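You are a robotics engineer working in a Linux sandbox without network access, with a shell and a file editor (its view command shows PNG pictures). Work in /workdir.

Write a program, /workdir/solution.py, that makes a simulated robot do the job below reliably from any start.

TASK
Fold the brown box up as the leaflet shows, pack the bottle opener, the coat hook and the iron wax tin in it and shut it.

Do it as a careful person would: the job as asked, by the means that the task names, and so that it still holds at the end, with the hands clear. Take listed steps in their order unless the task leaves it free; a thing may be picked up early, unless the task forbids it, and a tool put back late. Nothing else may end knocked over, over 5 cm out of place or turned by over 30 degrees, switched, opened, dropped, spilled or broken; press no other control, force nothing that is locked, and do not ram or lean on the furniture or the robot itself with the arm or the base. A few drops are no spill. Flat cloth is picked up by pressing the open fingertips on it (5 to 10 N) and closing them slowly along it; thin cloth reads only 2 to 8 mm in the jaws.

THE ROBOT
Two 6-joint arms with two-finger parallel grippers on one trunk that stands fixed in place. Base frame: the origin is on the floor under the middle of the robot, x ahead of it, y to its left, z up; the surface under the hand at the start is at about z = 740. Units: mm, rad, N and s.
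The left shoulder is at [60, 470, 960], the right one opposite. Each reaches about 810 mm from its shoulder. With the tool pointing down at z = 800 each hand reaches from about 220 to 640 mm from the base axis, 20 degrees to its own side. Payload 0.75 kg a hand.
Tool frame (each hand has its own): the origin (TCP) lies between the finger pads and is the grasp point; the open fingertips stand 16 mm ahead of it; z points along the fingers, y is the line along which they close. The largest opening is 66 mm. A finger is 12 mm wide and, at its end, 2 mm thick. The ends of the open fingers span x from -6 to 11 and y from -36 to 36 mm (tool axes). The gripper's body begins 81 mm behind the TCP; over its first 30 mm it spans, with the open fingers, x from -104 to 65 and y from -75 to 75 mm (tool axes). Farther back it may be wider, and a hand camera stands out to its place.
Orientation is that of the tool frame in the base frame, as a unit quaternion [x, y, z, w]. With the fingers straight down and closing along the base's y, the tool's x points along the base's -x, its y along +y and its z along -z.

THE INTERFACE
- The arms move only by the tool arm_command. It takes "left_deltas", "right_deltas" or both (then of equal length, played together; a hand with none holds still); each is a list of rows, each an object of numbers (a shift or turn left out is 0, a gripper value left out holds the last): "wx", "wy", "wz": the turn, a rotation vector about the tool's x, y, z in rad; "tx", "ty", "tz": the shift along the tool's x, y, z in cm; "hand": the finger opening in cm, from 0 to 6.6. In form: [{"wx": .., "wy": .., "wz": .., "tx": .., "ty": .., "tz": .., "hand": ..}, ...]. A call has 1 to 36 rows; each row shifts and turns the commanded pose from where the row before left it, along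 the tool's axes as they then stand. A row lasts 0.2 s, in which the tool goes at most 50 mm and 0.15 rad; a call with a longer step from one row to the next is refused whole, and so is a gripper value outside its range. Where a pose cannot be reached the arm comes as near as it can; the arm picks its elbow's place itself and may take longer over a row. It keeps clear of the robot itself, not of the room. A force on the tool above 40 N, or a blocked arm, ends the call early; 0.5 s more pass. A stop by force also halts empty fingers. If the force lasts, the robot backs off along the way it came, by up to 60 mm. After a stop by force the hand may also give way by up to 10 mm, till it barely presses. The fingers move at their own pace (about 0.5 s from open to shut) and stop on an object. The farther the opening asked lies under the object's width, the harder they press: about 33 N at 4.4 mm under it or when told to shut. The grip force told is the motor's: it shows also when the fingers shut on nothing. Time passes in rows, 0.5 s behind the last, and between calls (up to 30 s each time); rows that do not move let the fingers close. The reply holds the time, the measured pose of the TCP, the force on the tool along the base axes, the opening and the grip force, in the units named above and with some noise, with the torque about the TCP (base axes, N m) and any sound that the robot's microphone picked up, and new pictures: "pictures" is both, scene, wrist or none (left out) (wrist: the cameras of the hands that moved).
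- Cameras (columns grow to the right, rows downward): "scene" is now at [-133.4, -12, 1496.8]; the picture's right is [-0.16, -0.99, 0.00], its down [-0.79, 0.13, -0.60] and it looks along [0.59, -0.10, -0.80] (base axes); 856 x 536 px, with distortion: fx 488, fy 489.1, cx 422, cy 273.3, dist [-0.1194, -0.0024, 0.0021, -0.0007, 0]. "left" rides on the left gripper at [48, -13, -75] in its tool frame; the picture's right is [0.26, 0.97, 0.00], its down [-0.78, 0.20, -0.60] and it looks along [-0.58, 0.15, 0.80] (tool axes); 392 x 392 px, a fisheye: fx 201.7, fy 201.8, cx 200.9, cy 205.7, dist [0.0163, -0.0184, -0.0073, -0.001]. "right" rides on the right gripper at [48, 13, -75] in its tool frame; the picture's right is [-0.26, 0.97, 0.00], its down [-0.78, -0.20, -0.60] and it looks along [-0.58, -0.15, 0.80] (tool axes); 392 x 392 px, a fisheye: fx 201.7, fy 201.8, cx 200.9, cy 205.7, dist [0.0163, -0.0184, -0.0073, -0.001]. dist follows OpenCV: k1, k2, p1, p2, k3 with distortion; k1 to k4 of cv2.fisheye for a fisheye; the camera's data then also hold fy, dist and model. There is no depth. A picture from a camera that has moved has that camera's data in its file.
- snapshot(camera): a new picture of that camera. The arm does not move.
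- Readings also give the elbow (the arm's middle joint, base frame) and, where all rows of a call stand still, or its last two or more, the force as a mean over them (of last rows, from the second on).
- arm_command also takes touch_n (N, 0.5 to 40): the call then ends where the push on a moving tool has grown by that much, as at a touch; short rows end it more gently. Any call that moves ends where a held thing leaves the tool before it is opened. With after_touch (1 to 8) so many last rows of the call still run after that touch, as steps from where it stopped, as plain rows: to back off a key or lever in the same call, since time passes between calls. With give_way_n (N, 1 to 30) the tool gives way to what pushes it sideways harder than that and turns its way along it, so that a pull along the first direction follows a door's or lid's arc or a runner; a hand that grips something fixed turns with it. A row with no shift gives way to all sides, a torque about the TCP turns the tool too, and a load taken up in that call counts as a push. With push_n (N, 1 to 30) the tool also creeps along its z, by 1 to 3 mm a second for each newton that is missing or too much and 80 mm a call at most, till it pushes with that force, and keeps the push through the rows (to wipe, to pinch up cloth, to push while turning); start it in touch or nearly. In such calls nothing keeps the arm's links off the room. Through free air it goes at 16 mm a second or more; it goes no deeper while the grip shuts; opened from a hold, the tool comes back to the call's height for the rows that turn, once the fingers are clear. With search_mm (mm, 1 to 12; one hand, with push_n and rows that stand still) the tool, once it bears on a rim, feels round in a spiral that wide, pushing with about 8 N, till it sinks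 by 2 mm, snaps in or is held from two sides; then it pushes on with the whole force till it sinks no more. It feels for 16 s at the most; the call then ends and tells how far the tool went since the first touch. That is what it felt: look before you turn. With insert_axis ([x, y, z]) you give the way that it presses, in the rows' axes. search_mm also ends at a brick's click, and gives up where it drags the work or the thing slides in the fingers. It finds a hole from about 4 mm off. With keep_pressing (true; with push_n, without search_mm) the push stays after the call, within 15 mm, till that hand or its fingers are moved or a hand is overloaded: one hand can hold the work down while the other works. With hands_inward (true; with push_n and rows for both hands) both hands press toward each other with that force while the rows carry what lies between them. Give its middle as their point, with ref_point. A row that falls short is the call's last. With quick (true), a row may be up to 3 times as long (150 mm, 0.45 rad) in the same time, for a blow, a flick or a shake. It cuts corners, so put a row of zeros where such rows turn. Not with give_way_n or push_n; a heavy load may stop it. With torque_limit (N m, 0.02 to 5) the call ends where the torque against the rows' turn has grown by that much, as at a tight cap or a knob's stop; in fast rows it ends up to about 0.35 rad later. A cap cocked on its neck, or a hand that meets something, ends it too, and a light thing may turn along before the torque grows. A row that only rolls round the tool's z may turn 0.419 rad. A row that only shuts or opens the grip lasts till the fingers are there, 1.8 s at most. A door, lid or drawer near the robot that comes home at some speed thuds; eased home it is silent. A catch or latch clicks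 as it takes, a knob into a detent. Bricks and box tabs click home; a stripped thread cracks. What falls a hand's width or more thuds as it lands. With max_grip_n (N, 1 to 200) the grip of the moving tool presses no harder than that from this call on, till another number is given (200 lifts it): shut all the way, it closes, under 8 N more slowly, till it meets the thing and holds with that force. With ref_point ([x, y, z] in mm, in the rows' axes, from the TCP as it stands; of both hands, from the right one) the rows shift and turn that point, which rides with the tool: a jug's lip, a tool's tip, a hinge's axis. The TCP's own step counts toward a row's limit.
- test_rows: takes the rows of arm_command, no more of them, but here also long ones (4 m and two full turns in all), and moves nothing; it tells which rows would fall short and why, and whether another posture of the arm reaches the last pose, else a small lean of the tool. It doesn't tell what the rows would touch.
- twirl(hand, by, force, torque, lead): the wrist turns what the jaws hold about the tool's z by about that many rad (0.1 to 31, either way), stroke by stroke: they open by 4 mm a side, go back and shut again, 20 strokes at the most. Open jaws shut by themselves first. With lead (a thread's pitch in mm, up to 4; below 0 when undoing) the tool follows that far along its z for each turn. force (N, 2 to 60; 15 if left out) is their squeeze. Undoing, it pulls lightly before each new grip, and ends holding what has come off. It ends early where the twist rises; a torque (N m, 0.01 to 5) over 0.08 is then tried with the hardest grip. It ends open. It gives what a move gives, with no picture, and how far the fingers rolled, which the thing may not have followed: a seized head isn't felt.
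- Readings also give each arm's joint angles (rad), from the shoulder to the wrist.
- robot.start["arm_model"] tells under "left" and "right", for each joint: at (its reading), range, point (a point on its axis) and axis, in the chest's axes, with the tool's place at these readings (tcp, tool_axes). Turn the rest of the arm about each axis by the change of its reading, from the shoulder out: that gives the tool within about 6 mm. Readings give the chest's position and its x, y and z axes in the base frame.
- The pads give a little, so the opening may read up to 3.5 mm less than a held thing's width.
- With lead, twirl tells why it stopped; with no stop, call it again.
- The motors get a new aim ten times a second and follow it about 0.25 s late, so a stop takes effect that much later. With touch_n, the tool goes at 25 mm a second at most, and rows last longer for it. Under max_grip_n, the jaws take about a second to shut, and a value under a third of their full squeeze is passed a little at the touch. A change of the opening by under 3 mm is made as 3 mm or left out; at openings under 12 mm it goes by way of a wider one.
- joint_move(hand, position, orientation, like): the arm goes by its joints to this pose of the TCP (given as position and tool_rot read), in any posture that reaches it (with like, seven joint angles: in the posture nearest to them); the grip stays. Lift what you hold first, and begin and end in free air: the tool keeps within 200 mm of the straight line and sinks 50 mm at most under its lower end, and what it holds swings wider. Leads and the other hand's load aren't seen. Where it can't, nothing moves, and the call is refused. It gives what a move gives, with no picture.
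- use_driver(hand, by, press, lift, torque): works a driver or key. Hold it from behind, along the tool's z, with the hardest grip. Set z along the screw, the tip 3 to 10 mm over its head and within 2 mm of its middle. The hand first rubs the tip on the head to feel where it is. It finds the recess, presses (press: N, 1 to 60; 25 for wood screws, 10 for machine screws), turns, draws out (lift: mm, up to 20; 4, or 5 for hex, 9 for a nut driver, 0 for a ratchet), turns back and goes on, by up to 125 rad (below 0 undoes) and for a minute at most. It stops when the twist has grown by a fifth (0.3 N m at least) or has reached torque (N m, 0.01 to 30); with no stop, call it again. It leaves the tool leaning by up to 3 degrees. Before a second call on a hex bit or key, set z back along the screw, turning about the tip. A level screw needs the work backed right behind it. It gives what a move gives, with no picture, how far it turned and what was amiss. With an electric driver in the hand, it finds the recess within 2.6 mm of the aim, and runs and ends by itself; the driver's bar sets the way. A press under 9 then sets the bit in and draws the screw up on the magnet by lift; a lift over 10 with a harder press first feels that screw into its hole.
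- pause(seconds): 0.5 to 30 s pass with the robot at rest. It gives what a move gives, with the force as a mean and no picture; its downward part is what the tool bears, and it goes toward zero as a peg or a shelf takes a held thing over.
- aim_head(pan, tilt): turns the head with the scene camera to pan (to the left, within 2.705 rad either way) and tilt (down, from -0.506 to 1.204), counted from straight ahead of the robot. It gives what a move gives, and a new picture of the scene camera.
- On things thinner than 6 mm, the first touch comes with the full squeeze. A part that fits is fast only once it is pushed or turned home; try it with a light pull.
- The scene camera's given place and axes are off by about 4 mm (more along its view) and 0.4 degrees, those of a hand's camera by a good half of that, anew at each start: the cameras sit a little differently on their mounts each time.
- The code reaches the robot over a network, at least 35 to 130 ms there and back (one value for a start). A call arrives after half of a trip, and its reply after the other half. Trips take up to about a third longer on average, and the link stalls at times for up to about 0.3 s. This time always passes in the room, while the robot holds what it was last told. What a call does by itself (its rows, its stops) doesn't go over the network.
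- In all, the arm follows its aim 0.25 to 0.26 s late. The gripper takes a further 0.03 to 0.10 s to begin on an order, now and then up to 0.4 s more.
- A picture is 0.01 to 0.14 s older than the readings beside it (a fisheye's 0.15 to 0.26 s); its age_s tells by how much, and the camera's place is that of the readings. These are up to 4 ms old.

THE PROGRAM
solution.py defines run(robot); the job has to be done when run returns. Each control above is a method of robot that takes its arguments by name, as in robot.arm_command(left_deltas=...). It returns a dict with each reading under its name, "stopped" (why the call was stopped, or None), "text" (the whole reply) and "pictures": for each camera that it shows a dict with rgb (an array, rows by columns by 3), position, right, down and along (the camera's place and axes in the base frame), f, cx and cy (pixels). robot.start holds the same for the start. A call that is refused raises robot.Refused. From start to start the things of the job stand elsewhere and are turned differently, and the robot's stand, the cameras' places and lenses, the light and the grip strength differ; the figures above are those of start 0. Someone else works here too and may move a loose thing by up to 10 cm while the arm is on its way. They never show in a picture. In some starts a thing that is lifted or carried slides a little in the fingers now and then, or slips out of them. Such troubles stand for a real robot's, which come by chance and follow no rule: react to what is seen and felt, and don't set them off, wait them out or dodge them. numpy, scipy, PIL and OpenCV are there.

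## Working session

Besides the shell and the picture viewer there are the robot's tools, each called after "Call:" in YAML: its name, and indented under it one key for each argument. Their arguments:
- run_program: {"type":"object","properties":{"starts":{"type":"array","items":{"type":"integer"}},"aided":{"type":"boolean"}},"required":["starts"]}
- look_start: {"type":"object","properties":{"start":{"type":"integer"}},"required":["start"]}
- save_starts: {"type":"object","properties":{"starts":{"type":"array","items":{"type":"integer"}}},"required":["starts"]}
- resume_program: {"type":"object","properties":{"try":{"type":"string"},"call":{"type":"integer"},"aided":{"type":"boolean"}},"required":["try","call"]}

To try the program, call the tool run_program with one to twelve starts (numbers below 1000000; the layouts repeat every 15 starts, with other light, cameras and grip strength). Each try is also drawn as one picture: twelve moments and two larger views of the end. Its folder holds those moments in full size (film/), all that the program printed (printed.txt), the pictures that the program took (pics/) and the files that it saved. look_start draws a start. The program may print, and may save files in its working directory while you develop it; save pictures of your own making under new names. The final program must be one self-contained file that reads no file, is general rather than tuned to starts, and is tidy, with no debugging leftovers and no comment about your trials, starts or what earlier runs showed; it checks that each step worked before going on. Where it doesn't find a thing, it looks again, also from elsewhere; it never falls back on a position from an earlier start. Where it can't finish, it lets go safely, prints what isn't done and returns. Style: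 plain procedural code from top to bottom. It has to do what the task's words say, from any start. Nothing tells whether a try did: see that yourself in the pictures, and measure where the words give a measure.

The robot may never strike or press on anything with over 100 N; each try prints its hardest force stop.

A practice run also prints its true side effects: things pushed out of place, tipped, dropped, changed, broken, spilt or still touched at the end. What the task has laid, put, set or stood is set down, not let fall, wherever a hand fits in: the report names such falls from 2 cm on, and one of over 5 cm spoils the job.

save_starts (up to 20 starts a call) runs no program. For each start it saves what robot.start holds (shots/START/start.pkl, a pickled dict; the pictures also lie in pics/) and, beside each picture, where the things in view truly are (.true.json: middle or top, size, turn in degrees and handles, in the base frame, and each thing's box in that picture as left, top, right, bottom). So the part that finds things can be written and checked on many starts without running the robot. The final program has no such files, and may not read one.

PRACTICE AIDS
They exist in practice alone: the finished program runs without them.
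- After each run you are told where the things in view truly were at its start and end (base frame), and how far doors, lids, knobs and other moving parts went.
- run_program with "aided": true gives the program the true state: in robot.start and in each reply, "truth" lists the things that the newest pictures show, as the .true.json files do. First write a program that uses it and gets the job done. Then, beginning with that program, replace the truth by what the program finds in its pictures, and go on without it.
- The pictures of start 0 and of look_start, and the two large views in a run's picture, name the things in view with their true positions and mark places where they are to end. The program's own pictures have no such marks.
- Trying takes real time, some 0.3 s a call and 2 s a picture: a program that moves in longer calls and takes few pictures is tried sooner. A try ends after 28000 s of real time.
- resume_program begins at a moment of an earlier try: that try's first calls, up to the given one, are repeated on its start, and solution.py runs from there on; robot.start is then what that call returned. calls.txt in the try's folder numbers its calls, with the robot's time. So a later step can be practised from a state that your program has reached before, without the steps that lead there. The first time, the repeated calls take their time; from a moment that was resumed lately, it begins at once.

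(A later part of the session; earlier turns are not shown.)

```bash
cd /workdir; cat src/a_head.py src/b_arm.py src/c_box.py
```

```text
"""Fold the brown mailer box as its leaflet shows, pack the three things in it and shut it.

Lengths are in mm and angles in degrees, but joint angles in rad. The box's frame has its origin on the
table under the middle of the floor; u runs along the front wall, away from the robot, and v toward the lid.
"""
from types import SimpleNamespace

import cv2
import numpy as np
from scipy.ndimage import map_coordinates
from scipy.spatial.transform import Rotation

TABLE = 740.0
CARD = 3.0
DOWN = np.diag([-1.0, 1.0, -1.0])

job = SimpleNamespace()
box = SimpleNamespace()
left = SimpleNamespace(name="left", side=1)
right = SimpleNamespace(name="right", side=-1)


class Trouble(Exception):
    """A step did not work."""


class Stopped(Trouble):
    """The robot ended a move early."""


# ---------------------------------------------------------------- geometry

def vec(*numbers):
    return np.array(numbers, float)


def spin(axis, rad):
    c, s = np.cos(rad), np.sin(rad)
    i, j = (axis + 1) % 3, (axis + 2) % 3
    turn = np.eye(3)
    turn[i, i] = turn[j, j] = c
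    turn[j, i], turn[i, j] = s, -s
    return turn


def about_x(degrees):
    return spin(0, np.radians(degrees))


def about_y(degrees):
    return spin(1, np.radians(degrees))


def about_z(degrees):
    return spin(2, np.radians(degrees))


def turned(degrees):
    """The rotation with this rotation vector."""
    return cv2.Rodrigues(np.radians(np.asarray(degrees, float)))[0]


def turn_between(axes, other):
    """The rotation vector (rad) from one orientation to another, in the first one's axes."""
    return Rotation.from_matrix(axes.T @ other).as_rotvec()


def blend(axes, other, part):
    return axes @ cv2.Rodrigues(part * turn_between(axes, other))[0]


def leaning(turn, to_x=0.0, to_y=0.0):
    """Fingers down and turned about the vertical, then the hand's top leant toward y and toward x."""
    return about_y(to_x) @ about_x(-to_y) @ about_z(turn) @ DOWN


# ---------------------------------------------------------------- the arms

ELBOW = vec(59.55, 0, 300)
UPPER_ARM, FOREARM, WRIST = np.linalg.norm(ELBOW), 300.0, 200.0
KINK = np.arctan2(ELBOW[0], ELBOW[2])
TOOL_AXES = np.array([[0.0, 0, 1], [0, 1, 0], [-1, 0, 0]])
REACH = 597.0
STIFFNESS = vec(60, 265, 227, 15, 40, 10) * 1000     # N mm / rad
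OPEN = 66.0
# An arm's errors: six joint zeros, the shoulder's place and lean, its camera's place and turn.
ERROR_SPREAD = vec(1, 0.8, 0.8, 3, 3, 3, 4, 4, 3, 0.3, 0.3, 1.5, 1.5, 1.5, 0.25, 0.25, 0.25)


def press(newtons):
    return vec(0, 0, -newtons)


def shoulder(arm):
    return vec(60, 470 * arm.side, 960)


def chain(q):
    """From the shoulder: the tool's place and axes, and a point and the axis of each joint."""
    waist = spin(2, q[0])
    upper = waist @ spin(1, q[1])
    fore = upper @ spin(1, q[2] - np.pi / 2)
    rolled = fore @ spin(0, q[3])
    hand = rolled @ spin(1, q[4]) @ spin(0, q[5])
    elbow = upper @ ELBOW
    wrist = elbow + FOREARM * fore[:, 0]
    points = np.array([np.zeros(3), np.zeros(3), elbow, wrist, wrist, wrist])
    axes = np.array([waist[:, 2], waist[:, 1], waist[:, 1], fore[:, 0], rolled[:, 1], hand[:, 0]])
    return wrist + WRIST * hand[:, 0], hand @ TOOL_AXES, points, axes


def unchain(place, axes):
    """The joint angles for a tool's pose given from the shoulder."""
    wrist = place - WRIST * axes[:, 2]
    span = min(np.linalg.norm(wrist), UPPER_ARM + FOREARM - 0.01)
    waist = np.arctan2(wrist[1], wrist[0])
    elbow = KINK + np.arccos((span ** 2 - UPPER_ARM ** 2 - FOREARM ** 2) / (2 * UPPER_ARM * FOREARM))
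    lift = (np.arctan2(np.hypot(wrist[0], wrist[1]), wrist[2]) - KINK
            - np.arccos((span ** 2 + UPPER_ARM ** 2 - FOREARM ** 2) / (2 * UPPER_ARM * span)))
    m = (spin(2, waist) @ spin(1, lift + elbow - np.pi / 2)).T @ axes @ TOOL_AXES.T
    return vec(waist, lift, elbow, np.arctan2(m[1, 0], -m[2, 0]), np.arccos(np.clip(m[0, 0], -1, 1)),
               np.arctan2(m[0, 1], m[0, 2]))


def told_pose(arm, q):
    """The tool's pose as the robot reckons it."""
    place, axes = chain(q)[:2]
    return place + shoulder(arm), axes


def true_pose(arm, q):
    place, axes = chain(q + np.radians(arm.error[:6]))[:2]
    lean = turned([*arm.error[9:11], 0])
    return shoulder(arm) + arm.error[6:9] + lean @ place, lean @ axes


def joints_for(arm, place, axes):
    """The joint readings at which the tool truly has this pose, or None if the arm cannot take it."""
    lean = turned([*arm.error[9:11], 0])
    place, axes = lean.T @ (place - shoulder(arm) - arm.error[6:9]), lean.T @ axes
    q = unchain(place, axes) - np.radians(arm.error[:6])
    if np.linalg.norm(place - WRIST * axes[:, 2]) > REACH or abs(q[3]) > 2.2 or not 0.12 < q[4] < 2.15 or abs(q[5]) > 2.98:
        return None
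    return q


def read_joints(arm):
    axes = Rotation.from_quat(job.reply[arm.name + "_tool_rot"]).as_matrix()
    return unchain(job.reply[arm.name + "_position"] - shoulder(arm), axes)


def read_gap(arm):
    return job.reply[arm.name + "_finger_gap"]


def fingertip(finger, gap):
    """In the tool's frame, the inner edge of a finger's end (finger -1 or 1) or the point between them (0)."""
    return vec(2.5, finger * gap / 2, 16)


def read_tip(arm, finger):
    place, axes = true_pose(arm, read_joints(arm))
    return place + axes @ fingertip(finger, read_gap(arm))


def tip_drop(axes):
    """How far the lowest corner of a leaning finger's end lies under its middle."""
    return 5.5 * abs(axes[2, 0]) + 2 * abs(axes[2, 1])


def tip_height(arm, q, finger, gap):
    place, axes = true_pose(arm, q)
    return (place + axes @ fingertip(finger, gap))[2] - tip_drop(axes) - TABLE


def home(arm):
    """Take the arm to its resting pose, from which its commanded pose is known."""
    place = vec(330, 400 * arm.side, 1000)
    job.reply = job.robot.joint_move(hand=arm.name, position=place.tolist(), orientation=[0, 1, 0, 0])
    arm.command = place, DOWN
    arm.q = arm.aim = unchain(place - shoulder(arm), DOWN)
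    arm.way, arm.trim, arm.push = np.zeros(6), np.zeros(3), np.zeros(3)
    arm.gap = read_gap(arm)


def softness(q, way, push, tip):
    """How far beyond q the joints' command has to lie: for the arm's weight, its friction and the push."""
    place, axes, points, joint_axes = chain(q)
    torque = lambda at, force: np.cross(joint_axes, at - points) @ force
    load = (torque(place - 108 * axes[:, 2], press(1)) + torque(points[3], press(0.56))
            + torque(points[2], press(0.94)) * vec(0, 1, 0, 0, 0, 0)) / 1000
    sag = vec(0, -1.7, -1.8, 0, 1.7, 0) - vec(0, 21.4, 19.5, 88, 62, 0) * load
    play = vec(5.7, 2.5, 6.3, 2, 1.3, 5) + vec(0, 11.2, 2.9, 0, 0, 0) * np.abs(load)
    return (sag + play * way) / 1000 + torque(place + axes @ tip, push) / STIFFNESS


def rows_to(arm, q, push, tip):
    """Rows that bring the soft joints to q while the tool's point `tip` presses with the force `push`."""
    place, axes = chain(q)[:2]
    aim = unchain(place + arm.trim, axes)
    arm.way = np.clip(arm.way + (aim - arm.aim) / 0.0007, -1, 1)
    arm.q, arm.aim, arm.push = q, aim, push
    begin, end = arm.command, told_pose(arm, aim + softness(aim, arm.way, push, tip))
    count = 1 + int(max(np.linalg.norm(end[0] - begin[0]) / 49, np.linalg.norm(turn_between(begin[1], end[1])) / 0.147))
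    rows = []
    for part in np.arange(1, count + 1) / count:
        place, axes = begin[0] + part * (end[0] - begin[0]), blend(begin[1], end[1], part)
        step = *turn_between(arm.command[1], axes), *(arm.command[1].T @ (place - arm.command[0]) / 10)
        rows.append(dict(zip(("wx", "wy", "wz", "tx", "ty", "tz"), map(float, step))))
        arm.command = place, axes
    return rows


def note(reply):
    job.reply = reply
    job.clicks += reply["text"].count("click")


def wait(seconds):
    note(job.robot.pause(seconds=seconds))


def send(arm, rows, **options):
    for first in range(0, len(rows), 36):
        note(job.robot.arm_command(**{arm.name + "_deltas": rows[first:first + 36]}, **options))
        if "left the tool" in (job.reply["stopped"] or "") and len(rows) - first <= 36:
            # Something slid out from between the fingers. That cut the call short and reset both arms' commands.
            for each in (left, right):
                note(job.robot.joint_move(hand=each.name, position=each.command[0].tolist(),
                                          orientation=Rotation.from_matrix(each.command[1]).as_quat().tolist()))
            note(job.robot.arm_command(**{arm.name + "_deltas": [dict(hand=float(arm.gap) / 10), {}]}))
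        if job.reply["stopped"] or "measured one" in job.reply["text"] or "out of reach" in job.reply["text"]:
            raise Stopped(f"the {arm.name} arm was stopped on its way")


def send_both(left_rows, right_rows):
    count = max(len(left_rows), len(right_rows))
    send(left, (left_rows + [{}] * count)[:count], right_deltas=(right_rows + [{}] * count)[:count])


def learn_trim(arm):
    """After a move through free air: make up for a part of what the hand fell short."""
    short = chain(arm.q)[0] - chain(read_joints(arm))[0]
    arm.trim = arm.trim + 0.4 * np.clip(short, -3, 3)


def plan(arm, stops, finger=0, pace=10.0):
    """Rows that lead a fingertip in straight lines, `pace` mm to the row, through stops that give any of
    its place `at`, the tool's `axes`, the `gap` and the force `push`."""
    place, axes = true_pose(arm, arm.q)
    now = dict(at=place + axes @ fingertip(finger, arm.gap), axes=axes, gap=arm.gap, push=arm.push)
    poses = []
    for stop in stops:
        goal = {**now, **stop}
        count = 1 + int(max(np.linalg.norm(goal["at"] - now["at"]) / pace, abs(goal["gap"] - now["gap"]) / max(pace, 3.01),
                            np.linalg.norm(turn_between(now["axes"], goal["axes"])) / min(0.125, 0.014 * pace)))
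        for part in np.arange(1, count + 1) / count:
            at, gap, push = (now[key] + part * (goal[key] - now[key]) for key in ("at", "gap", "push"))
            axes = blend(now["axes"], goal["axes"], part)
            q = joints_for(arm, at - axes @ fingertip(finger, gap), axes)
            if q is None:
                raise Trouble(f"the {arm.name} hand cannot reach {at.round()}")
            poses.append((q, push, gap))
        now = goal
    rows, sent_gap = [], arm.gap
    for q, push, gap in poses:
        rows += rows_to(arm, q, push, fingertip(finger, gap))
    # The fingers are quicker than the arm, so they get their orders one row later.
    if now["gap"] != arm.gap:
        rows.append({})
    for row, (_, _, gap) in zip(rows[-len(poses):], poses):
        if gap != sent_gap and (min(abs(gap - now["gap"]), abs(gap - sent_gap)) >= 3 or gap == now["gap"]):
            row["hand"], sent_gap = float(gap) / 10, gap
    arm.gap = now["gap"]
    return rows


def move(arm, *stops, finger=0, pace=10.0, **options):
    send(arm, plan(arm, stops, finger, pace), **options)


def swing(arm, at, axes, gap=None, finger=0):
    """Go through free air by the joints."""
    gap = arm.gap if gap is None else gap
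    begin, end = arm.q, joints_for(arm, at - axes @ fingertip(finger, gap), axes)
    if end is None:
        raise Trouble(f"the {arm.name} hand cannot reach {at.round()}")
    poses = [chain(begin + part * (end - begin))[:2] for part in np.linspace(0, 1, 11)]
    count = 1 + int(10 * max(max(np.linalg.norm(b[0] - a[0]) / 42, np.linalg.norm(turn_between(a[1], b[1])) / 0.135)
                             for a, b in zip(poses, poses[1:])))
    rows = []
    for part in [*np.arange(1, count) / count, 1 - 0.3 / count, 1]:
        rows += rows_to(arm, begin + part * (end - begin), np.zeros(3), np.zeros(3))
    if gap != arm.gap:
        rows[0]["hand"], arm.gap = float(gap) / 10, gap
    send(arm, rows)
    learn_trim(arm)


def least_lean(arm, poses, least=0):
    """The least lean toward the arm's own side at which it reaches all of poses(lean), each (fingertips' place, axes)."""
    for lean in range(least, 42, 2):
        if all(joints_for(arm, at - axes @ fingertip(0, 0) + vec(3, -5 * arm.side, 0), axes) is not None
               for at, axes in poses(lean * arm.side)):
            return lean * arm.side
    raise Trouble(f"the box is out of the {arm.name} hand's reach")


def rise(arm, by, **stop):
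    place, axes = true_pose(arm, arm.q)
    move(arm, dict(at=place + axes @ fingertip(0, 0) - by * axes[:, 2], push=np.zeros(3), **stop), pace=30)


def park(arm):
    at = vec(330, 400 * arm.side, 984)
    if np.linalg.norm(read_tip(arm, 0) - at) > 40:
        swing(arm, at, DOWN, OPEN)


def withdraw():
    """Let go of everything, draw both hands back and take them to their resting poses."""
    for arm in (right, left):
        height = job.reply[arm.name + "_position"][2] - TABLE
        back = [dict(tz=-2.5)] * int(np.clip((170 - height) / 25, 0, 5))
        note(job.robot.arm_command(**{arm.name + "_deltas": [dict(hand=min(read_gap(arm) + 24, OPEN) / 10), {}, {}] + back}))
    for arm in (right, left):
        home(arm)

# ---------------------------------------------------------------- the box

HALF_LENGTH, HALF_WIDTH, WALL = 91.5, 76.6, 49.0
EAR_CREASE, WING_CREASE = 73.3, 87.0
LID_CREASE, FLAP_CREASE, TOP_CREASE, INNER_CREASE = 125.5, 268.5, -125.6, -132.4
SIDE_END, INNER_END, WING_END, FLAP_END = 140.0, -177.7, 126.8, 307.7


def make_panels():
    """For each panel: its parent, a point on its crease and the way across it, and its outline on the flat blank."""
    def both_halves(points):
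        return points + [(-u, v) for u, v in points[::-1]]

    panels = {
        "floor": (None, None, None, both_halves([(HALF_LENGTH, -HALF_WIDTH), (HALF_LENGTH, HALF_WIDTH)])),
        "front": ("floor", (0, -HALF_WIDTH), (0, -1), both_halves([(HALF_LENGTH, TOP_CREASE), (HALF_LENGTH, -HALF_WIDTH)])),
        "top": ("front", (0, TOP_CREASE), (0, -1), both_halves([(88, INNER_CREASE), (88, TOP_CREASE)])),
        "inner": ("top", (0, INNER_CREASE), (0, -1),
                  both_halves([(31.5, INNER_END), (33, -180.5), (67, -180.5), (68.5, INNER_END), (86, INNER_END), (88, INNER_CREASE)])),
        "back": ("floor", (0, HALF_WIDTH), (0, 1), both_halves([(HALF_LENGTH, HALF_WIDTH), (HALF_LENGTH, LID_CREASE)])),
        "lid": ("back", (0, LID_CREASE), (0, 1), both_halves([(WING_CREASE, LID_CREASE), (WING_CREASE, FLAP_CREASE)])),
        "flap": ("lid", (0, FLAP_CREASE), (0, 1), both_halves([(81, FLAP_CREASE), (70, FLAP_END)])),
    }
    for name, s in (("near", -1), ("far", 1)):
        side = [(HALF_LENGTH, -EAR_CREASE), (SIDE_END, -EAR_CREASE), (SIDE_END, EAR_CREASE), (HALF_LENGTH, EAR_CREASE)]
        ear = [(94.7, EAR_CREASE), (137.8, EAR_CREASE), (137.8, 110.5), (127.3, 130.3), (94.7, 130.3)]
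        wing = [(WING_CREASE, 130), (105, 141.7), (118, 158.5), (WING_END, 177), (WING_END, 246.7), (WING_CREASE, 260)]
        panels[name] = "floor", (s * HALF_LENGTH, 0), (s, 0), [(s * u, v) for u, v in side]
        panels[name + " wing"] = "lid", (s * WING_CREASE, 0), (s, 0), [(s * u, v) for u, v in wing]
        for end, t in (("front", -1), ("back", 1)):
            panels[f"{name} {end} ear"] = name, (0, t * EAR_CREASE), (0, t), [(s * u, t * v) for u, v in ear]
    return panels


def make_rims():
    """Points along the panels' outlines: the panel's number, the point, the way along, and whether it is a corner."""
    rows = []
    for number, (*_, outline) in enumerate(PANELS.values()):
        corners = np.array(outline, float)
        for a, b in zip(corners, np.roll(corners, -1, 0)):
            length = np.linalg.norm(b - a)
            for s in [0, *np.linspace(3, length - 3, max(0, int(length / 4) - 1))]:
                rows.append((number, *(a + (b - a) * s / length), *((b - a) / length), s == 0))
    rows = np.array(rows)
    return rows[:, 0].astype(int), rows[:, 1:3], rows[:, 3:5], rows[:, 5] > 0


PANELS = make_panels()
NUMBER = {name: number for number, name in enumerate(PANELS)}
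RIM_PANEL, RIM_POINT, RIM_WAY, RIM_CORNER = make_rims()


def panel_frames(folds):
    """Axes and origins that take the flat blank's points to where its panels stand."""
    axes, origins = [about_z(box.pose[2])], [vec(box.pose[0], box.pose[1], TABLE)]
    for (parent, crease, across, _), fold in zip(list(PANELS.values())[1:], folds[1:]):
        pivot, turn = vec(*crease, CARD / 2), turned(fold * vec(across[1], -across[0], 0))
        origins.append(origins[NUMBER[parent]] + axes[NUMBER[parent]] @ (pivot - turn @ pivot))
        axes.append(axes[NUMBER[parent]] @ turn)
    return np.array(axes), np.array(origins)


def rim_points():
    """The outlines' points on the card's outer and inner face, and their ways, in the base frame."""
    axes, origins = panel_frames(box.folds)
    axes = axes[RIM_PANEL]
    outer = origins[RIM_PANEL] + np.einsum("nij,nj->ni", axes[:, :, :2], RIM_POINT)
    return np.stack([outer, outer + CARD * axes[:, :, 2]]), np.einsum("nij,nj->ni", axes[:, :, :2], RIM_WAY)


def on_box(u, v, z):
    return vec(box.pose[0], box.pose[1], TABLE) + about_z(box.pose[2]) @ vec(u, v, z)


def box_axes(turn, to_u=0.0, to_v=0.0):
    return about_z(box.pose[2]) @ leaning(turn, to_u, to_v)


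def on_panel(name, u, v, off, folds):
    """Where a point of the flat blank lies, `off` mm off the card's outer face, with these creases folded anew."""
    axes, origins = panel_frames([folds.get(panel, fold) for panel, fold in zip(PANELS, box.folds)])
    return origins[NUMBER[name]] + axes[NUMBER[name]] @ vec(u, v, -off)


def fold_of(name):
    return box.folds[NUMBER[name]]


def set_folds(folds):
    for name, fold in folds.items():
        box.folds[NUMBER[name]] = fold
```

```bash
cd /workdir; cat src/f_fold.py src/i_run.py
```

```text
# ---------------------------------------------------------------- folding

def curl(name, along, length, stage):
    """Pin the level card inside a crease with one left finger, take the edge beyond the crease with the other one and
    roll the hand. Stage 0 lifts the panel, 1 squeezes it right over, 2 lays it flat."""
    _, crease, (du, dv), _ = PANELS[name]
    pin, turn, fold = -(du + dv), -90 * abs(du), fold_of(name)
    roll = (36 if name == "top" else 47, 43, 34)[stage]
    inset = length + 6 if stage == 2 else min(62 - length * np.cos(np.radians(max(fold - 6, 0))), 22 if fold > 5 else 13)
    at = on_box(crease[0] - inset * du + along * abs(dv), crease[1] - inset * dv + along * abs(du), CARD)
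    inward = about_z(box.pose[2]) @ vec(-du, -dv, 0)

    def rolled(angle, lean):
        return turned(about_z(box.pose[2]) @ vec(dv, -du, 0) * angle) @ box_axes(turn, -abs(lean * dv), lean * abs(du))

    def roll_hand(*stops, **options):
        left.gap = read_gap(left)
        move(left, *(dict(at=at, axes=rolled(angle, lean), **stop) for angle, stop in stops), finger=pin, **options)

    lean = least_lean(left, lambda lean: [(at - rolled(angle, lean) @ vec(0, 33 * pin, 0), rolled(angle, lean)) for angle in (-6, roll)])
    at[2] += 5.5 * np.sin(np.radians(abs(lean)))
    print('CURL', name, f'inset {inset:.0f} stage {stage} fold {fold:.0f} lean {lean}')
    swing(left, at + vec(0, 0, 85) - 5 * inward, rolled(5, lean), OPEN, pin)
    move(left, dict(at=at + vec(0, 0, 8) - 5 * inward, axes=rolled(-2.5, lean)), finger=pin, pace=20)
    learn_trim(left)
    move(left, dict(at=at + vec(0, 0, 4)), finger=pin, pace=4)
    DEV.quiet, DEV.all = False, True
    move(left, dict(at=at), dict(push=press(19) + 2 * inward * (stage > 0)), finger=pin, pace=4)
    if stage == 0:
        # A flat panel's edge is only as high as the card is thick: the outer finger has to glide to it on the table.
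        angle = -2.5
        for _ in range(3):
            drop = read_tip(left, pin)[2] - read_tip(left, -pin)[2]
            print('   tips', read_tip(left, pin)[2] - TABLE, read_tip(left, -pin)[2] - TABLE, round(angle, 1))
            if abs(drop - 2.9) > 0.2:
                angle += 0.8 * (drop - 2.9)
                move(left, dict(at=at, axes=rolled(angle, lean)), finger=pin)
        send(left, [dict(hand=(inset + length - 18) / 10)] + [{}] * 4, max_grip_n=10)
        roll_hand((angle + 1, {}), (angle + 4, dict(push=press(25) + inward)), (roll, dict(push=press(22) + inward)), pace=6)
    elif stage == 1:
        send(left, [dict(hand=(inset + 18) / 10)] + [{}] * 5, max_grip_n=6)
        roll_hand((roll / 2, {}), pace=4)
        roll_hand((roll, dict(push=press(16) + 2 * inward)), pace=4)
        before = OPEN + 3
        while 10.5 < read_gap(left) < before - 2:
            before = read_gap(left)
            roll_hand((roll, dict(gap=max(before - 9, 7.5))), max_grip_n=10)
    else:
        roll_hand(*((angle, dict(gap=gap)) for angle, gap in ((14, 60), (29, 52), (34, 41), (31, 29), (17, 21))), pace=4, max_grip_n=15)
    wait((4, 8, 1.5)[stage])
    dev("held")
    DEV.quiet, DEV.all = True, False
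    left.gap = read_gap(left)
    move(left, dict(at=at, push=press(7)), dict(gap=OPEN), dict(axes=rolled(roll / 2, lean), at=at + vec(0, 0, 8), push=press(0)),
         finger=pin, pace=7, max_grip_n=15)
    rise(left, 90)


def fold_over(name, along, length, goal, place):
    """With the box at this place, curl a panel in strokes till it stays folded by `goal` degrees."""
    for stroke in range(12):
        if fold_of(name) < goal:
            locate(left, folds=[name])
        fold = fold_of(name)
        if fold >= goal:
            return
        place_box(*place, 28 if stroke else 14)
        curl(name, along + 4 * ((stroke + 1) % 3 - 1), length, int(fold > 25 and goal > 50) + int(fold > 62 and goal > 85))
    raise Trouble(f"the {name} panel does not stay folded")


def fold_ear(s, t, furthest):
    """Take an ear between the fingers, turn it in far beyond square and let it set."""
    side = "far" if s > 0 else "near"
    name = f"{side} {'back' if t > 0 else 'front'} ear"
    tilt, rest = max(fold_of(side), 87), 0.63 * (furthest - 14)
    if fold_of(name) >= rest:
        return

    def pose(angle, tilt, lean):
        at = on_panel(name, s * (HALF_LENGTH + 30), t * (EAR_CREASE + 42), -CARD / 2, {name: angle, side: tilt})
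        return at, box_axes(s * t * (angle - 90), 0, lean)

    def reached(angle, tilt):
        return dict(zip(("at", "axes"), pose(angle, tilt, least_lean(left, lambda lean: [pose(angle, tilt, lean)]))))

    begin = reached(fold_of(name), fold_of(side))
    way = [reached(angle, tilt) for angle in np.linspace(fold_of(name), furthest, 11)]
    swing(left, begin["at"] - 60 * begin["axes"][:, 2], begin["axes"], 46.0)
    move(left, begin, pace=20)
    learn_trim(left)
    move(left, dict(gap=7.0), max_grip_n=10)
    move(left, *way, pace=9)
    move(left, dict(gap=0.0), reached(furthest, 96))
    wait(7)
    dev("ear", read_gap(left))
    caught = read_gap(left) > 1.2
    move(left, dict(gap=7.0))
    move(left, *(reached(angle, 90) for angle in np.linspace(furthest, rest, 6)[1:]), pace=9)
    move(left, dict(gap=20.0))
    rise(left, 60)
    if not caught:
        raise Trouble(f"the {name} was missed")
    set_folds({name: rest})


def reach_in(arm, at, axes, gap, finger, back):
    """Bring a fingertip down beside its place, `back` mm (box axes) from it, and then to it."""
    before = at + about_z(box.pose[2]) @ vec(*back)
    swing(arm, before + vec(0, 0, 85), axes, gap, finger)
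    move(arm, dict(at=before + vec(0, 0, 8)), finger=finger, pace=20)
    learn_trim(arm)
    move(arm, dict(at=before), dict(at=at), finger=finger, pace=4)


def roll_front():
    """Push the front wall upright, roll the inner wall over the ears with the upper finger and squeeze the two together."""
    def straddle(v, height, inner_v, inner_height, force):
        span = vec(inner_v - v, inner_height - height)
        roll = np.degrees(np.arctan2(span[1], span[0]))
        return dict(at=on_box(0, v, height), axes=box_axes(0, lean * max(1 - roll / 45, 0), -roll), gap=np.linalg.norm(span),
                    push=press(force) + about_z(box.pose[2]) @ vec(0, 1.5, 0))

    lean = least_lean(right, lambda lean: [(on_box(0, 12 - HALF_WIDTH, 15), box_axes(0, lean, 0))])
    begin = straddle(-142, 32, -132, 45, 0)
    reach_in(right, begin["at"], begin["axes"], begin["gap"], -1, (0, -45, 0))
    for stop in ((-116, 37, -100, 60, 0), (-101, 38, -78, 70, 0), (-82, 38, -63, 66, 1.5), (-79, 37, -57, 59, 3), (-79, 34, -54, 53, 4),
                 (-79, 26, -47, 44, 5), (-79, 12, -45, 30, 5), (-79, 7, -45, 17, 5), (-79, 2, -45, 4, 5), (-79, 3, -54, 4, 3)):
        move(right, straddle(*stop), finger=-1, pace=4, max_grip_n=20)
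    move(right, dict(gap=4), max_grip_n=40)
    # Rocking the hand walks the tabs over the floor to their slots.
    for roll in (7, 12, 0) * 5:
        right.gap = read_gap(right)
        move(right, dict(at=on_box(0, -HALF_WIDTH - 2.5, 3), axes=box_axes(0, lean, -roll), push=press(2)), finger=-1, pace=4)
        if read_gap(right) < 9.5:
            break
    wait(2)
    dev("held")
    right.gap = read_gap(right)
    move(right, dict(gap=min(right.gap + 18, OPEN)))
    rise(right, 80)


def fold_sides():
    fold_over("near", 10, 48.5, 74, (392, 190))
    fold_over("far", 10, 48.5, 74, (365, 215))


def fold_ears():
    """The front and rear wall can only rise past ears that stay square by themselves."""
    locate(left)
    place_box(372, 115)
    for s in (1, -1):
        hold_down(right, -45 * s, -168, -90, 30)
        fold_ear(s, -1, 130)
        fold_ear(s, 1, 162)
        let_up(right)
    park(right)


def raise_front():
    """Curl the inner wall's edge off the table, slide a finger under it and stand the whole wall up."""
    fold_over("top", 5, 52, 11, (365, 170))
    place_box(365, 170, 28)
    hold_down(left, 0, 30, 90, 30)
    way = [on_box(0, -155, 12), on_box(0, -140, 26)] + [on_panel("front", 0, -HALF_WIDTH - 58, 0, dict(front=angle)) for angle in range(40, 91, 10)]
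    DEV.quiet, DEV.all = False, True
    reach_in(right, on_box(0, -166, 3.5), box_axes(0, 0, -45), OPEN, -1, (0, -26, 0))
    for at in way:
        move(right, dict(at=at, push=about_z(box.pose[2]) @ vec(0, 1.2, 0)), finger=-1, pace=5)
    wait(5)
    DEV.quiet, DEV.all = True, False
    move(right, *(dict(at=at, push=press(0)) for at in way[:1:-1]), finger=-1)
    rise(right, 80)
    park(right)
    let_up(left)
    set_folds(dict(front=50))
    locate(left, folds=["front"])
    if fold_of("front") < 30:
        set_folds(dict(top=0))
        raise Trouble("the front wall does not stay up")


def lock_front():
    locate(left)
    place_box(368, 100)
    hold_down(left, 0, 42, 90, 30)
    job.clicks = 0
    DEV.quiet, DEV.all = False, True
    roll_front()
    DEV.quiet, DEV.all = True, False
    park(right)
    let_up(left)
    if not job.clicks:
        set_folds(dict(front=50, top=55, inner=45))
        raise Trouble("the front wall's tabs did not click home")
    set_folds({"front": 90, "top": 83, "inner": 97, "near": 89, "far": 89, "near front ear": 90, "far front ear": 90})

# ---------------------------------------------------------------- the job

def get_ready():
    for arm in (left, right):
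        home(arm)
    note(job.robot.aim_head(pan=0.05, tilt=0.98))
    search_box(snapshot())


STEPS = [("finding the blank", get_ready), ("gauging the left hand", lambda: survey(left)), ("gauging the right hand", lambda: survey(right)),
         ("folding the sides", fold_sides), ("folding the ears", fold_ears), ("raising the front wall", raise_front),
         ("locking the front wall", lock_front), ("folding the flap and wings", crease_lid),
         ("raising the rear wall", raise_lid), ("packing the things", pack_things), ("shutting the lid", shut_lid)]


def work(first):
    for number, (what, step) in list(enumerate(STEPS))[first:]:
        if what == DEV.stop: return
        for _ in range(6):
            try:
                step()
                break
            except (Trouble, job.robot.Refused) as trouble:
                print(f"Trouble in {what}: {trouble}")
                dev("where", [f'{f.name}:{f.lineno}' for f in traceback.extract_tb(trouble.__traceback__)][1:])
                withdraw()
        else:
            print("Not done:", ", ".join(what for what, _ in STEPS[number:]))
            return
        mark(str(number + 1))
    print("The box is folded, packed and shut.")
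```

```bash
cd /workdir; cat src/d_see.py src/e_prep.py src/g_shut.py
```

```text
# ---------------------------------------------------------------- seeing

SCENE_SPREAD = vec(5, 5, 8, 0.5, 0.5, 0.5)


def make_view(picture, arm=None):
    """A picture with its camera, and maps of where it shows card and where the blue table."""
    smooth = cv2.GaussianBlur(picture["rgb"].astype(np.float32), (0, 0), 0.6)
    tone = (smooth[..., 0] - smooth[..., 2]) / (smooth[..., 0] + smooth[..., 2] + 20)
    bright = smooth.mean(2)
    return SimpleNamespace(
        arm=arm, q=read_joints(arm) if arm else None, rgb=smooth, tone=tone, bright=bright, card=(tone > 0.06) & (bright > 50),
        table=tone < -0.06 + 0.085 * np.clip((bright - 70) / 70, 0, 1),
        place=np.array(picture["position"], float), axes=np.array([picture[k] for k in ("right", "down", "along")], float).T,
        focal=vec(picture["f"], picture["fy"]), middle=vec(picture["cx"], picture["cy"]), lens=picture["dist"])


def snapshot(arm=None):
    name = arm.name if arm else "scene"
    return make_view(job.robot.snapshot(camera=name)["pictures"][name], arm)


def look_from(arm, at, axes):
    swing(arm, at, axes, OPEN)
    wait(0.5)
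    return snapshot(arm)


def camera(view):
    """Where the view's camera truly was."""
    place, axes, error = view.place, view.axes, job.scene_error
    if view.arm:
        (told_place, told_axes), (tool_place, tool_axes) = told_pose(view.arm, view.q), true_pose(view.arm, view.q)
        turn = tool_axes @ told_axes.T
        place, axes, error = tool_place + turn @ (place - told_place), turn @ axes, view.arm.error[11:]
    return place + axes @ error[:3], axes @ turned(error[3:])


def project(view, points):
    place, axes = camera(view)
    local, k = (points - place) @ axes, view.lens
    if view.arm:
        radius = np.linalg.norm(local[..., :2], axis=-1, keepdims=True) + 1e-9
        angle = np.minimum(np.arctan2(radius, local[..., 2:]), 1.3)
        flat = local[..., :2] / radius * angle * np.polyval([k[3], k[2], k[1], k[0], 1], angle ** 2)
    else:
        x, y = local[..., 0] / local[..., 2], local[..., 1] / local[..., 2]
        r2 = np.minimum(x * x + y * y, 2.0)
        gain = np.polyval([k[4], k[1], k[0], 1], r2)
        flat = np.stack([x * gain + 2 * k[2] * x * y + k[3] * (r2 + 2 * x * x),
                         y * gain + 2 * k[3] * x * y + k[2] * (r2 + 2 * y * y)], -1)
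    return flat * view.focal + view.middle


def sample(image, pixels, order=0):
    return map_coordinates(image.astype(np.float32, copy=False), [pixels[..., 1], pixels[..., 0]], order=order)


def silhouette(view):
    """The part of the picture that the box should cover."""
    mask, pixels = np.zeros(view.tone.shape, np.uint8), project(view, rim_points()[0])
    for number in range(len(PANELS)):
        outer, inner = np.round(16 * pixels[:, RIM_PANEL == number]).astype(np.int32)
        for face in (outer, inner, (outer + inner) // 2):
            cv2.fillPoly(mask, [face.copy()], 1, shift=4)
    return mask


def match_rims(view, reach):
    """Where the box's silhouette meets the table, within `reach` pixels of where it should:
    the outline's points (face and number), the pixels found and the ways out of the box."""
    points, ways = rim_points()
    pixels = project(view, points)
    along = project(view, points[0] + ways) - pixels[0]
    out = along[:, ::-1] * vec(1, -1) / (np.linalg.norm(along, axis=1, keepdims=True) + 1e-9)
    mask, middle = silhouette(view), pixels.mean(0)
    clear = 2.5 + np.abs(((pixels[1] - middle) * out).sum(1, keepdims=True))
    ahead, behind = sample(mask, middle + clear * out), sample(mask, middle - clear * out)
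    number = np.nonzero((ahead != behind) & ~RIM_CORNER & (np.linalg.norm(along, axis=1) > 0.15))[0]
    out = (out * (behind - ahead)[:, None])[number]
    face = (((pixels[1] - pixels[0])[number] * out).sum(1) > 0).astype(int)
    steps = np.arange(-reach - 3, reach + 3.1, 0.5)
    line = pixels[face, number][:, None] + steps[:, None] * out[:, None]
    tone = sample(view.tone, line, 1)
    fall, steps = tone[:, 4:-6] - tone[:, 6:-4], steps[5:-5]
    edge = (tone[:, :-10] > 0.05) & (tone[:, :-10] - tone[:, 10:] > 0.09) & (sample(view.table, line[:, 10:]) > 0)
    best = np.argmax(edge * fall * (1 - 0.5 * np.abs(steps) / (reach + 1)), 1)
    rows = np.nonzero((best > 0) & (best < len(steps) - 1))[0]
    before, peak, after = (fall[rows, best[rows] + k] for k in (-1, 0, 1))
    shift = steps[best[rows]] + 0.5 * np.clip(0.5 * (before - after) / np.minimum(before - 2 * peak + after, -1e-6), -1, 1)
    return (face[rows], number[rows]), pixels[face, number][rows] + shift[:, None] * out[rows], out[rows]


def fit(views, unknowns, reaches, touches=()):
    """Adjust the unknowns, each (array, index, spread), till the box's silhouette fits the views and the
    touches, each (arm, joints, finger, gap), lie on the card. Gives the number of outline points that fit."""
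    spread = vec(*(unknown[2] for unknown in unknowns))
    change = np.zeros(len(unknowns))

    def misses():
        points = rim_points()[0]
        return np.concatenate([[tip_height(*touch) - CARD for touch in touches]] +
                              [((project(view, points[which]) - found) * out).sum(1)
                               for view, (which, found, out) in zip(views, matches)])

    for reach in reaches:
        matches = [match_rims(view, reach) for view in views]
        miss, slopes = misses(), []
        for array, index, _ in unknowns:
            array[index] += 0.01
            slopes.append((misses() - miss) / 0.01)
            array[index] -= 0.01
        slopes, step, scale = np.array(slopes), np.zeros(len(unknowns)), 0.2 + 0.15 * reach
        for _ in range(4):
            weight = 1 / (scale ** 2 + (miss + step @ slopes) ** 2) / 6
            weight[:len(touches)] = 8
            weighted = slopes * weight
            step = -np.linalg.solve(weighted @ slopes.T + np.diag(spread ** -2), weighted @ miss + change / spread ** 2)
        change += step
        for (array, index, _), by in zip(unknowns, step):
            array[index] += by
    return int((np.abs(misses()) < 0.8).sum())


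def unknown(array, spreads):
    return [(array, index, spread) for index, spread in enumerate(spreads)]


def from_above(view, image, step, height, area):
    """The picture laid on a level area (least and most x, least and most y), with rows along x, and each cell's place."""
    x, y = np.meshgrid(np.arange(*area[:2], step), np.arange(*area[2:], step), indexing="ij")
    places = np.stack([x, y, np.full(x.shape, height)], -1)
    return sample(image, project(view, places), 1), places


def around(place, by):
    return place[0] - by, place[0] + by, place[1] - by, place[1] + by


def search_box(view):
    """Try the box's silhouette, turned every way, all over the table in the head's picture."""
    step, size, guess = 4.0, 81, box.pose[:2].copy()
    likeness, places = from_above(view, view.card.astype(np.float32) - view.table, step, TABLE, (60, 820, -560, 700))
    likeness = cv2.copyMakeBorder(likeness, size, size - 1, size, size - 1, cv2.BORDER_CONSTANT)
    matches = []
    for turn in range(-75, 76, 3):
        box.pose[:] = *guess, turn
        shape = from_above(view, silhouette(view), step, TABLE, around(guess - 0.01, step * size - 0.1))[0]
        margin = cv2.dilate(shape, np.ones((9, 9), np.uint8)) - shape
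        score = cv2.matchTemplate(likeness, shape - margin, cv2.TM_CCORR) / (shape.sum() + margin.sum())
        matches.append((score.max(), *places[np.unravel_index(score.argmax(), score.shape)][:2], turn))
    box.pose[:] = max(matches)[1:]


def scan_fold(views, name):
    """Take the angle of a crease at which the box's silhouette covers the most card and the least table."""
    scores = []
    for angle in range(0, 121, 4):
        set_folds({name: angle})
        masks = [silhouette(view) > 0 for view in views]
        scores.append(sum(view.card[mask].sum() - view.table[mask].sum() for view, mask in zip(views, masks)))
    set_folds({name: 4 * np.argmax(scores)})


def locate(*arms, folds=()):
    """Measure anew, from the head and these hands, where the box stands and how far the named creases are folded."""
    wait(0.5)
    views, before, fits = [snapshot()] + [snapshot(arm) for arm in arms], box.folds.copy(), []
    for again in (False, True):
        if again:
            box.folds[:] = before
            search_box(views[0])
        count = fit(views, unknown(box.pose, (10, 10, 5)), (14, 9, 6, 4, 3, 2))
        if folds:
            for name in folds:
                scan_fold(views, name)
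            count = fit(views, unknown(box.pose, (5, 5, 3)) + [(box.folds, NUMBER[name], 5) for name in folds], (5, 4, 3, 2))
        mask = silhouette(views[0]) > 0
        table, card = views[0].table[mask].mean(), views[0].card[mask].mean()
        dev("seen", count, f"{table:.3f} {card:.2f}", box.pose, *(f"{name}:{fold_of(name):.1f}" for name in folds))
        keep("seen", (views, box.pose, box.folds))
        if table < 0.15 and card > 0.25:
            fits.append((count, tuple(box.pose), tuple(box.folds)))
            if table < 0.02 and count > 150:
                break
    if not fits:
        box.folds[:] = before
        raise Trouble("the box is not to be seen")
    _, box.pose[:], box.folds[:] = max(fits)
    return views

# ---------------------------------------------------------------- getting ready

# Poses over the blank for the left hand (mirrored for the right): x, y, height, turn, lean toward x and y.
SURVEY = [(340, 160, 120, 80, 0, 8), (400, 110, 100, 20, -18, 20), (330, 40, 80, -40, 15, 10), (400, 200, 90, -90, 12, -10),
          (390, 60, 120, -140, -15, 26), (350, 130, 70, -190, 0, 0), (420, 150, 60, -100, -25, 6)]


def touch_card(arm, at, axes, finger):
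    """Feel for the card with one fingertip."""
    swing(arm, at + vec(0, 0, 40), axes, OPEN, finger)
    move(arm, dict(at=at + vec(0, 0, 12)), finger=finger)
    learn_trim(arm)
    for height in range(8, -14, -2):
        move(arm, dict(at=at + vec(0, 0, height)), finger=finger, pace=1.5)
        if read_tip(arm, finger)[2] - at[2] - height > 3:
            touch = arm, read_joints(arm), finger, read_gap(arm)
            rise(arm, 50)
            return touch
    raise Trouble(f"the {arm.name} hand does not feel the blank")


def check_unmoved():
    before = box.pose.copy()
    locate()
    if np.abs(box.pose - before).max() > 8:
        raise Trouble("the blank has been moved")


def survey(arm):
    """Learn where the hand truly is, from its camera's views of the flat blank and a touch."""
    arm.error[:] = 0
    views = locate()
    for x, y, height, turn, to_x, to_y in SURVEY:
        at = vec(x, y if arm is left else 90 - 0.7 * y, TABLE + height)
        pose = lambda lean: [(at, leaning(turn * arm.side, to_x, lean))]
        views.append(look_from(arm, *pose(least_lean(arm, pose, to_y))[0]))
    rise(arm, 40)
    check_unmoved()
    unknowns = unknown(arm.error, ERROR_SPREAD)
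    if arm is left:
        unknowns += unknown(box.pose, (10, 10, 3)) + unknown(job.scene_error, SCENE_SPREAD)
    fit(views, unknowns, (30, 30, 22, 15, 10, 6, 4, 3, 2))
    at = on_box(-50, 50 if arm is left else -150, CARD)
    pose = lambda lean: [(at, box_axes(-90 * arm.side, 8, lean))]
    touch = touch_card(arm, *pose(least_lean(arm, pose))[0], arm.side)
    park(arm)
    dev("touch", f"{tip_height(*touch):.1f}")
    count = fit(views, unknowns, (4, 3, 2, 2), [touch])
    dev("survey", f"{tip_height(*touch):.1f}", arm.error, box.pose, count)
    keep("survey_" + arm.name, (views, touch))
    check_unmoved()
    if count < 400:
        raise Trouble(f"the {arm.name} hand's pictures do not fit the blank")


def hold_down(arm, u, v, turn, least, force=18, height=CARD, poses=()):
    """Press the fingertips on card that lies level. Gives their places for these further poses of the box."""
    way = [vec(x, y, TABLE) + about_z(yaw) @ vec(u, v, height) for x, y, yaw in (box.pose, *poses)]
    axes = leaning(turn, 0, least_lean(arm, lambda lean: [(at, leaning(turn, 0, lean)) for at in way], least))
    way = [at + vec(0, 0, tip_drop(axes)) for at in way]
    swing(arm, way[0] + vec(0, 0, 90), axes, 4.0)
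    move(arm, dict(at=way[0] + vec(0, 0, 12)), pace=20)
    learn_trim(arm)
    move(arm, dict(at=way[0]), dict(push=press(force)), pace=4)
    return way


def let_up(arm):
    move(arm, dict(at=read_tip(arm, 0) + vec(0, 0, 4), push=press(0)))
    rise(arm, 90)


def drag_blank(x, y):
    """Press both hands on the flat blank, and slide it."""
    poses = np.linspace(box.pose, (x, y, 0), 35)[1:]
    park(right)
    ways = hold_down(left, 0, 150, 90, 0, 10, poses=poses), hold_down(right, 0, -150, -90, 10, 10, poses=poses)
    send_both(*(plan(arm, [dict(at=at, push=press(10) + 3 * (at - before) / np.linalg.norm(at - before))
                           for before, at in zip(way, way[1:])], pace=40) for arm, way in zip((left, right), ways)))
    box.pose[:] = x, y, 0
    let_up(right)
    park(right)
    let_up(left)


def carry_box(x, y):
    """Take the box by its near side, and slide it."""
    def grip(fold):
        return dict(at=on_panel("near", -HALF_LENGTH - 26, 0, -CARD / 2, dict(near=fold)), axes=box_axes(-90))

    begin = grip(fold_of("near"))
    park(right)
    swing(left, begin["at"] + vec(0, 0, 75), begin["axes"], 44.0)
    move(left, begin, pace=20)
    learn_trim(left)
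    move(left, dict(gap=0.0), max_grip_n=15)
    box.pose[:] = x, y, 0
    move(left, grip(90), pace=12)
    move(left, dict(gap=24.0))
    rise(left, 75)


def place_box(x, y, slack=12):
    """See that the box stands square at this place."""
    for _ in range(4):
        if np.linalg.norm(box.pose[:2] - (x, y)) < slack and abs(box.pose[2]) < slack / 3.5:
            return
        if fold_of("near") < 65:
            drag_blank(x, y)
        else:
            carry_box(x, y)
        locate(left)
    raise Trouble("the box does not slide to its place")



def crease_lid():
    # The flap is only half folded: its spring is what keeps the lid shut.
    fold_over("flap", 0, 39.2, 34, (385, 70))
    fold_over("near wing", 212, 39.8, 89, (385, 70))
    fold_over("far wing", 212, 39.8, 89, (367, 55))


def raise_lid():
    """Take the lid by its flap and lift it till the back wall stands."""
    def grip(lift):
        folds = dict(back=0.72 * lift, lid=0.28 * lift, flap=min(max(fold_of("flap"), 55), 138 - lift))
        return dict(at=on_panel("flap", 0, FLAP_CREASE + 18, -CARD / 2, folds), push=vec(0, 0, lift / 50),
                    axes=box_axes(0, 0, 90 - lift - folds["flap"]) @ about_y(-12))

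    locate(left)
    place_box(365, 90)
    park(left)
    hold_down(right, 0, 18, -90, 36, 15)
    begin, way = grip(0), [grip(lift) for lift in range(10, 101, 10)]
    swing(left, begin["at"] - 70 * begin["axes"][:, 2], begin["axes"], 30.0)
    move(left, begin, pace=20)
    learn_trim(left)
    move(left, dict(gap=0.0), max_grip_n=15)
    move(left, *way, pace=12)
    wait(6)
    dev("held")
    move(left, *way[:3:-1], pace=12)
    move(left, dict(gap=30.0, push=press(0)))
    rise(left, 70)
    park(left)
    let_up(right)
    park(right)
    set_folds(dict(back=40))
    locate(folds=["back"])
    if fold_of("back") < 25:
        raise Trouble("the rear wall does not stay up")


def shut_lid():
    """The left hand backs the rear wall and tips the lid over; the right one steadies the box, then tucks the flap in."""
    locate(folds=["back", "lid"])
    place_box(*PACKING_PLACE)
    park(left)
    forward = about_z(box.pose[2]) @ vec(0, -1, 0)
    DEV.quiet = False
    reach_in(right, on_box(0, -HALF_WIDTH - 6, 38), box_axes(-90, 0, -40), 50.0, 0, (0, -12, 0))
    swing(left, on_box(0, 280, 170), box_axes(0, 0, 70), OPEN, 1)
    move(left, dict(at=on_box(0, 270, 35)), dict(at=on_box(0, 220, 35)), finger=1, pace=25)
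    learn_trim(left)
    heel = on_box(0, HALF_WIDTH + 2, 35)
    for v in (160, 120, 100):
        move(left, dict(at=on_box(0, v, 35)), finger=1, pace=8)
    move(left, dict(at=heel, push=2.5 * forward), finger=1, pace=8)
    for roll in (62, 54, 46, 38):
        move(left, dict(at=heel, axes=box_axes(0, 0, roll), push=1.5 * forward + press(1.5)), finger=1, pace=4)
    move(left, dict(push=press(1.5)), finger=1)
    move(right, dict(at=on_box(0, -118, 41)), dict(at=on_box(0, -118, 125)), dict(at=on_box(0, -85, 128)), pace=15)
    learn_trim(right)
    for lid, flap in ((63, 60), (63, 75), (63, 90), (64, 102), (67, 107), (70, 108), (73, 108), (76, 107), (79, 104), (82, 100)):
        folds = dict(back=90, lid=lid, flap=flap)
        at, force = on_panel("flap", 0, FLAP_CREASE + 22, 4.2, folds), 0.062 * (flap - 50)
        inward = (on_panel("flap", 0, FLAP_CREASE + 22, 3.2, folds) - at) * force
        send_both(plan(left, [dict(at=heel, axes=box_axes(0, 0, 38 - (lid - 63) / 1.15), push=press(1.5) + (0.5 + force) * forward)], 1, 4),
                  plan(right, [dict(at=vec(*at[:2], max(at[2] - 3.5, TABLE + 58)), push=inward)], 0, 6))
    move(left, dict(push=press(1.5) + forward), finger=1)
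    move(right, dict(at=on_box(0, -90, 62), push=press(0)), dict(at=on_box(0, -90, 95)), dict(at=on_box(0, -52, 95)), pace=15)
    move(right, dict(at=on_box(0, -52, 56)), dict(push=press(8)), pace=4)
    move(left, dict(at=heel + vec(0, 0, 8) - 10 * forward, push=press(0)), finger=1)
    rise(left, 90)
    park(left)
    wait(8)
    let_up(right)
    park(right)
    set_folds(dict(back=88, lid=93, flap=86))
    wait(5)
    locate(folds=["lid"])
    if fold_of("lid") < 84:
        set_folds(dict(back=48, lid=52, flap=55))
        raise Trouble("the lid does not stay shut")
```

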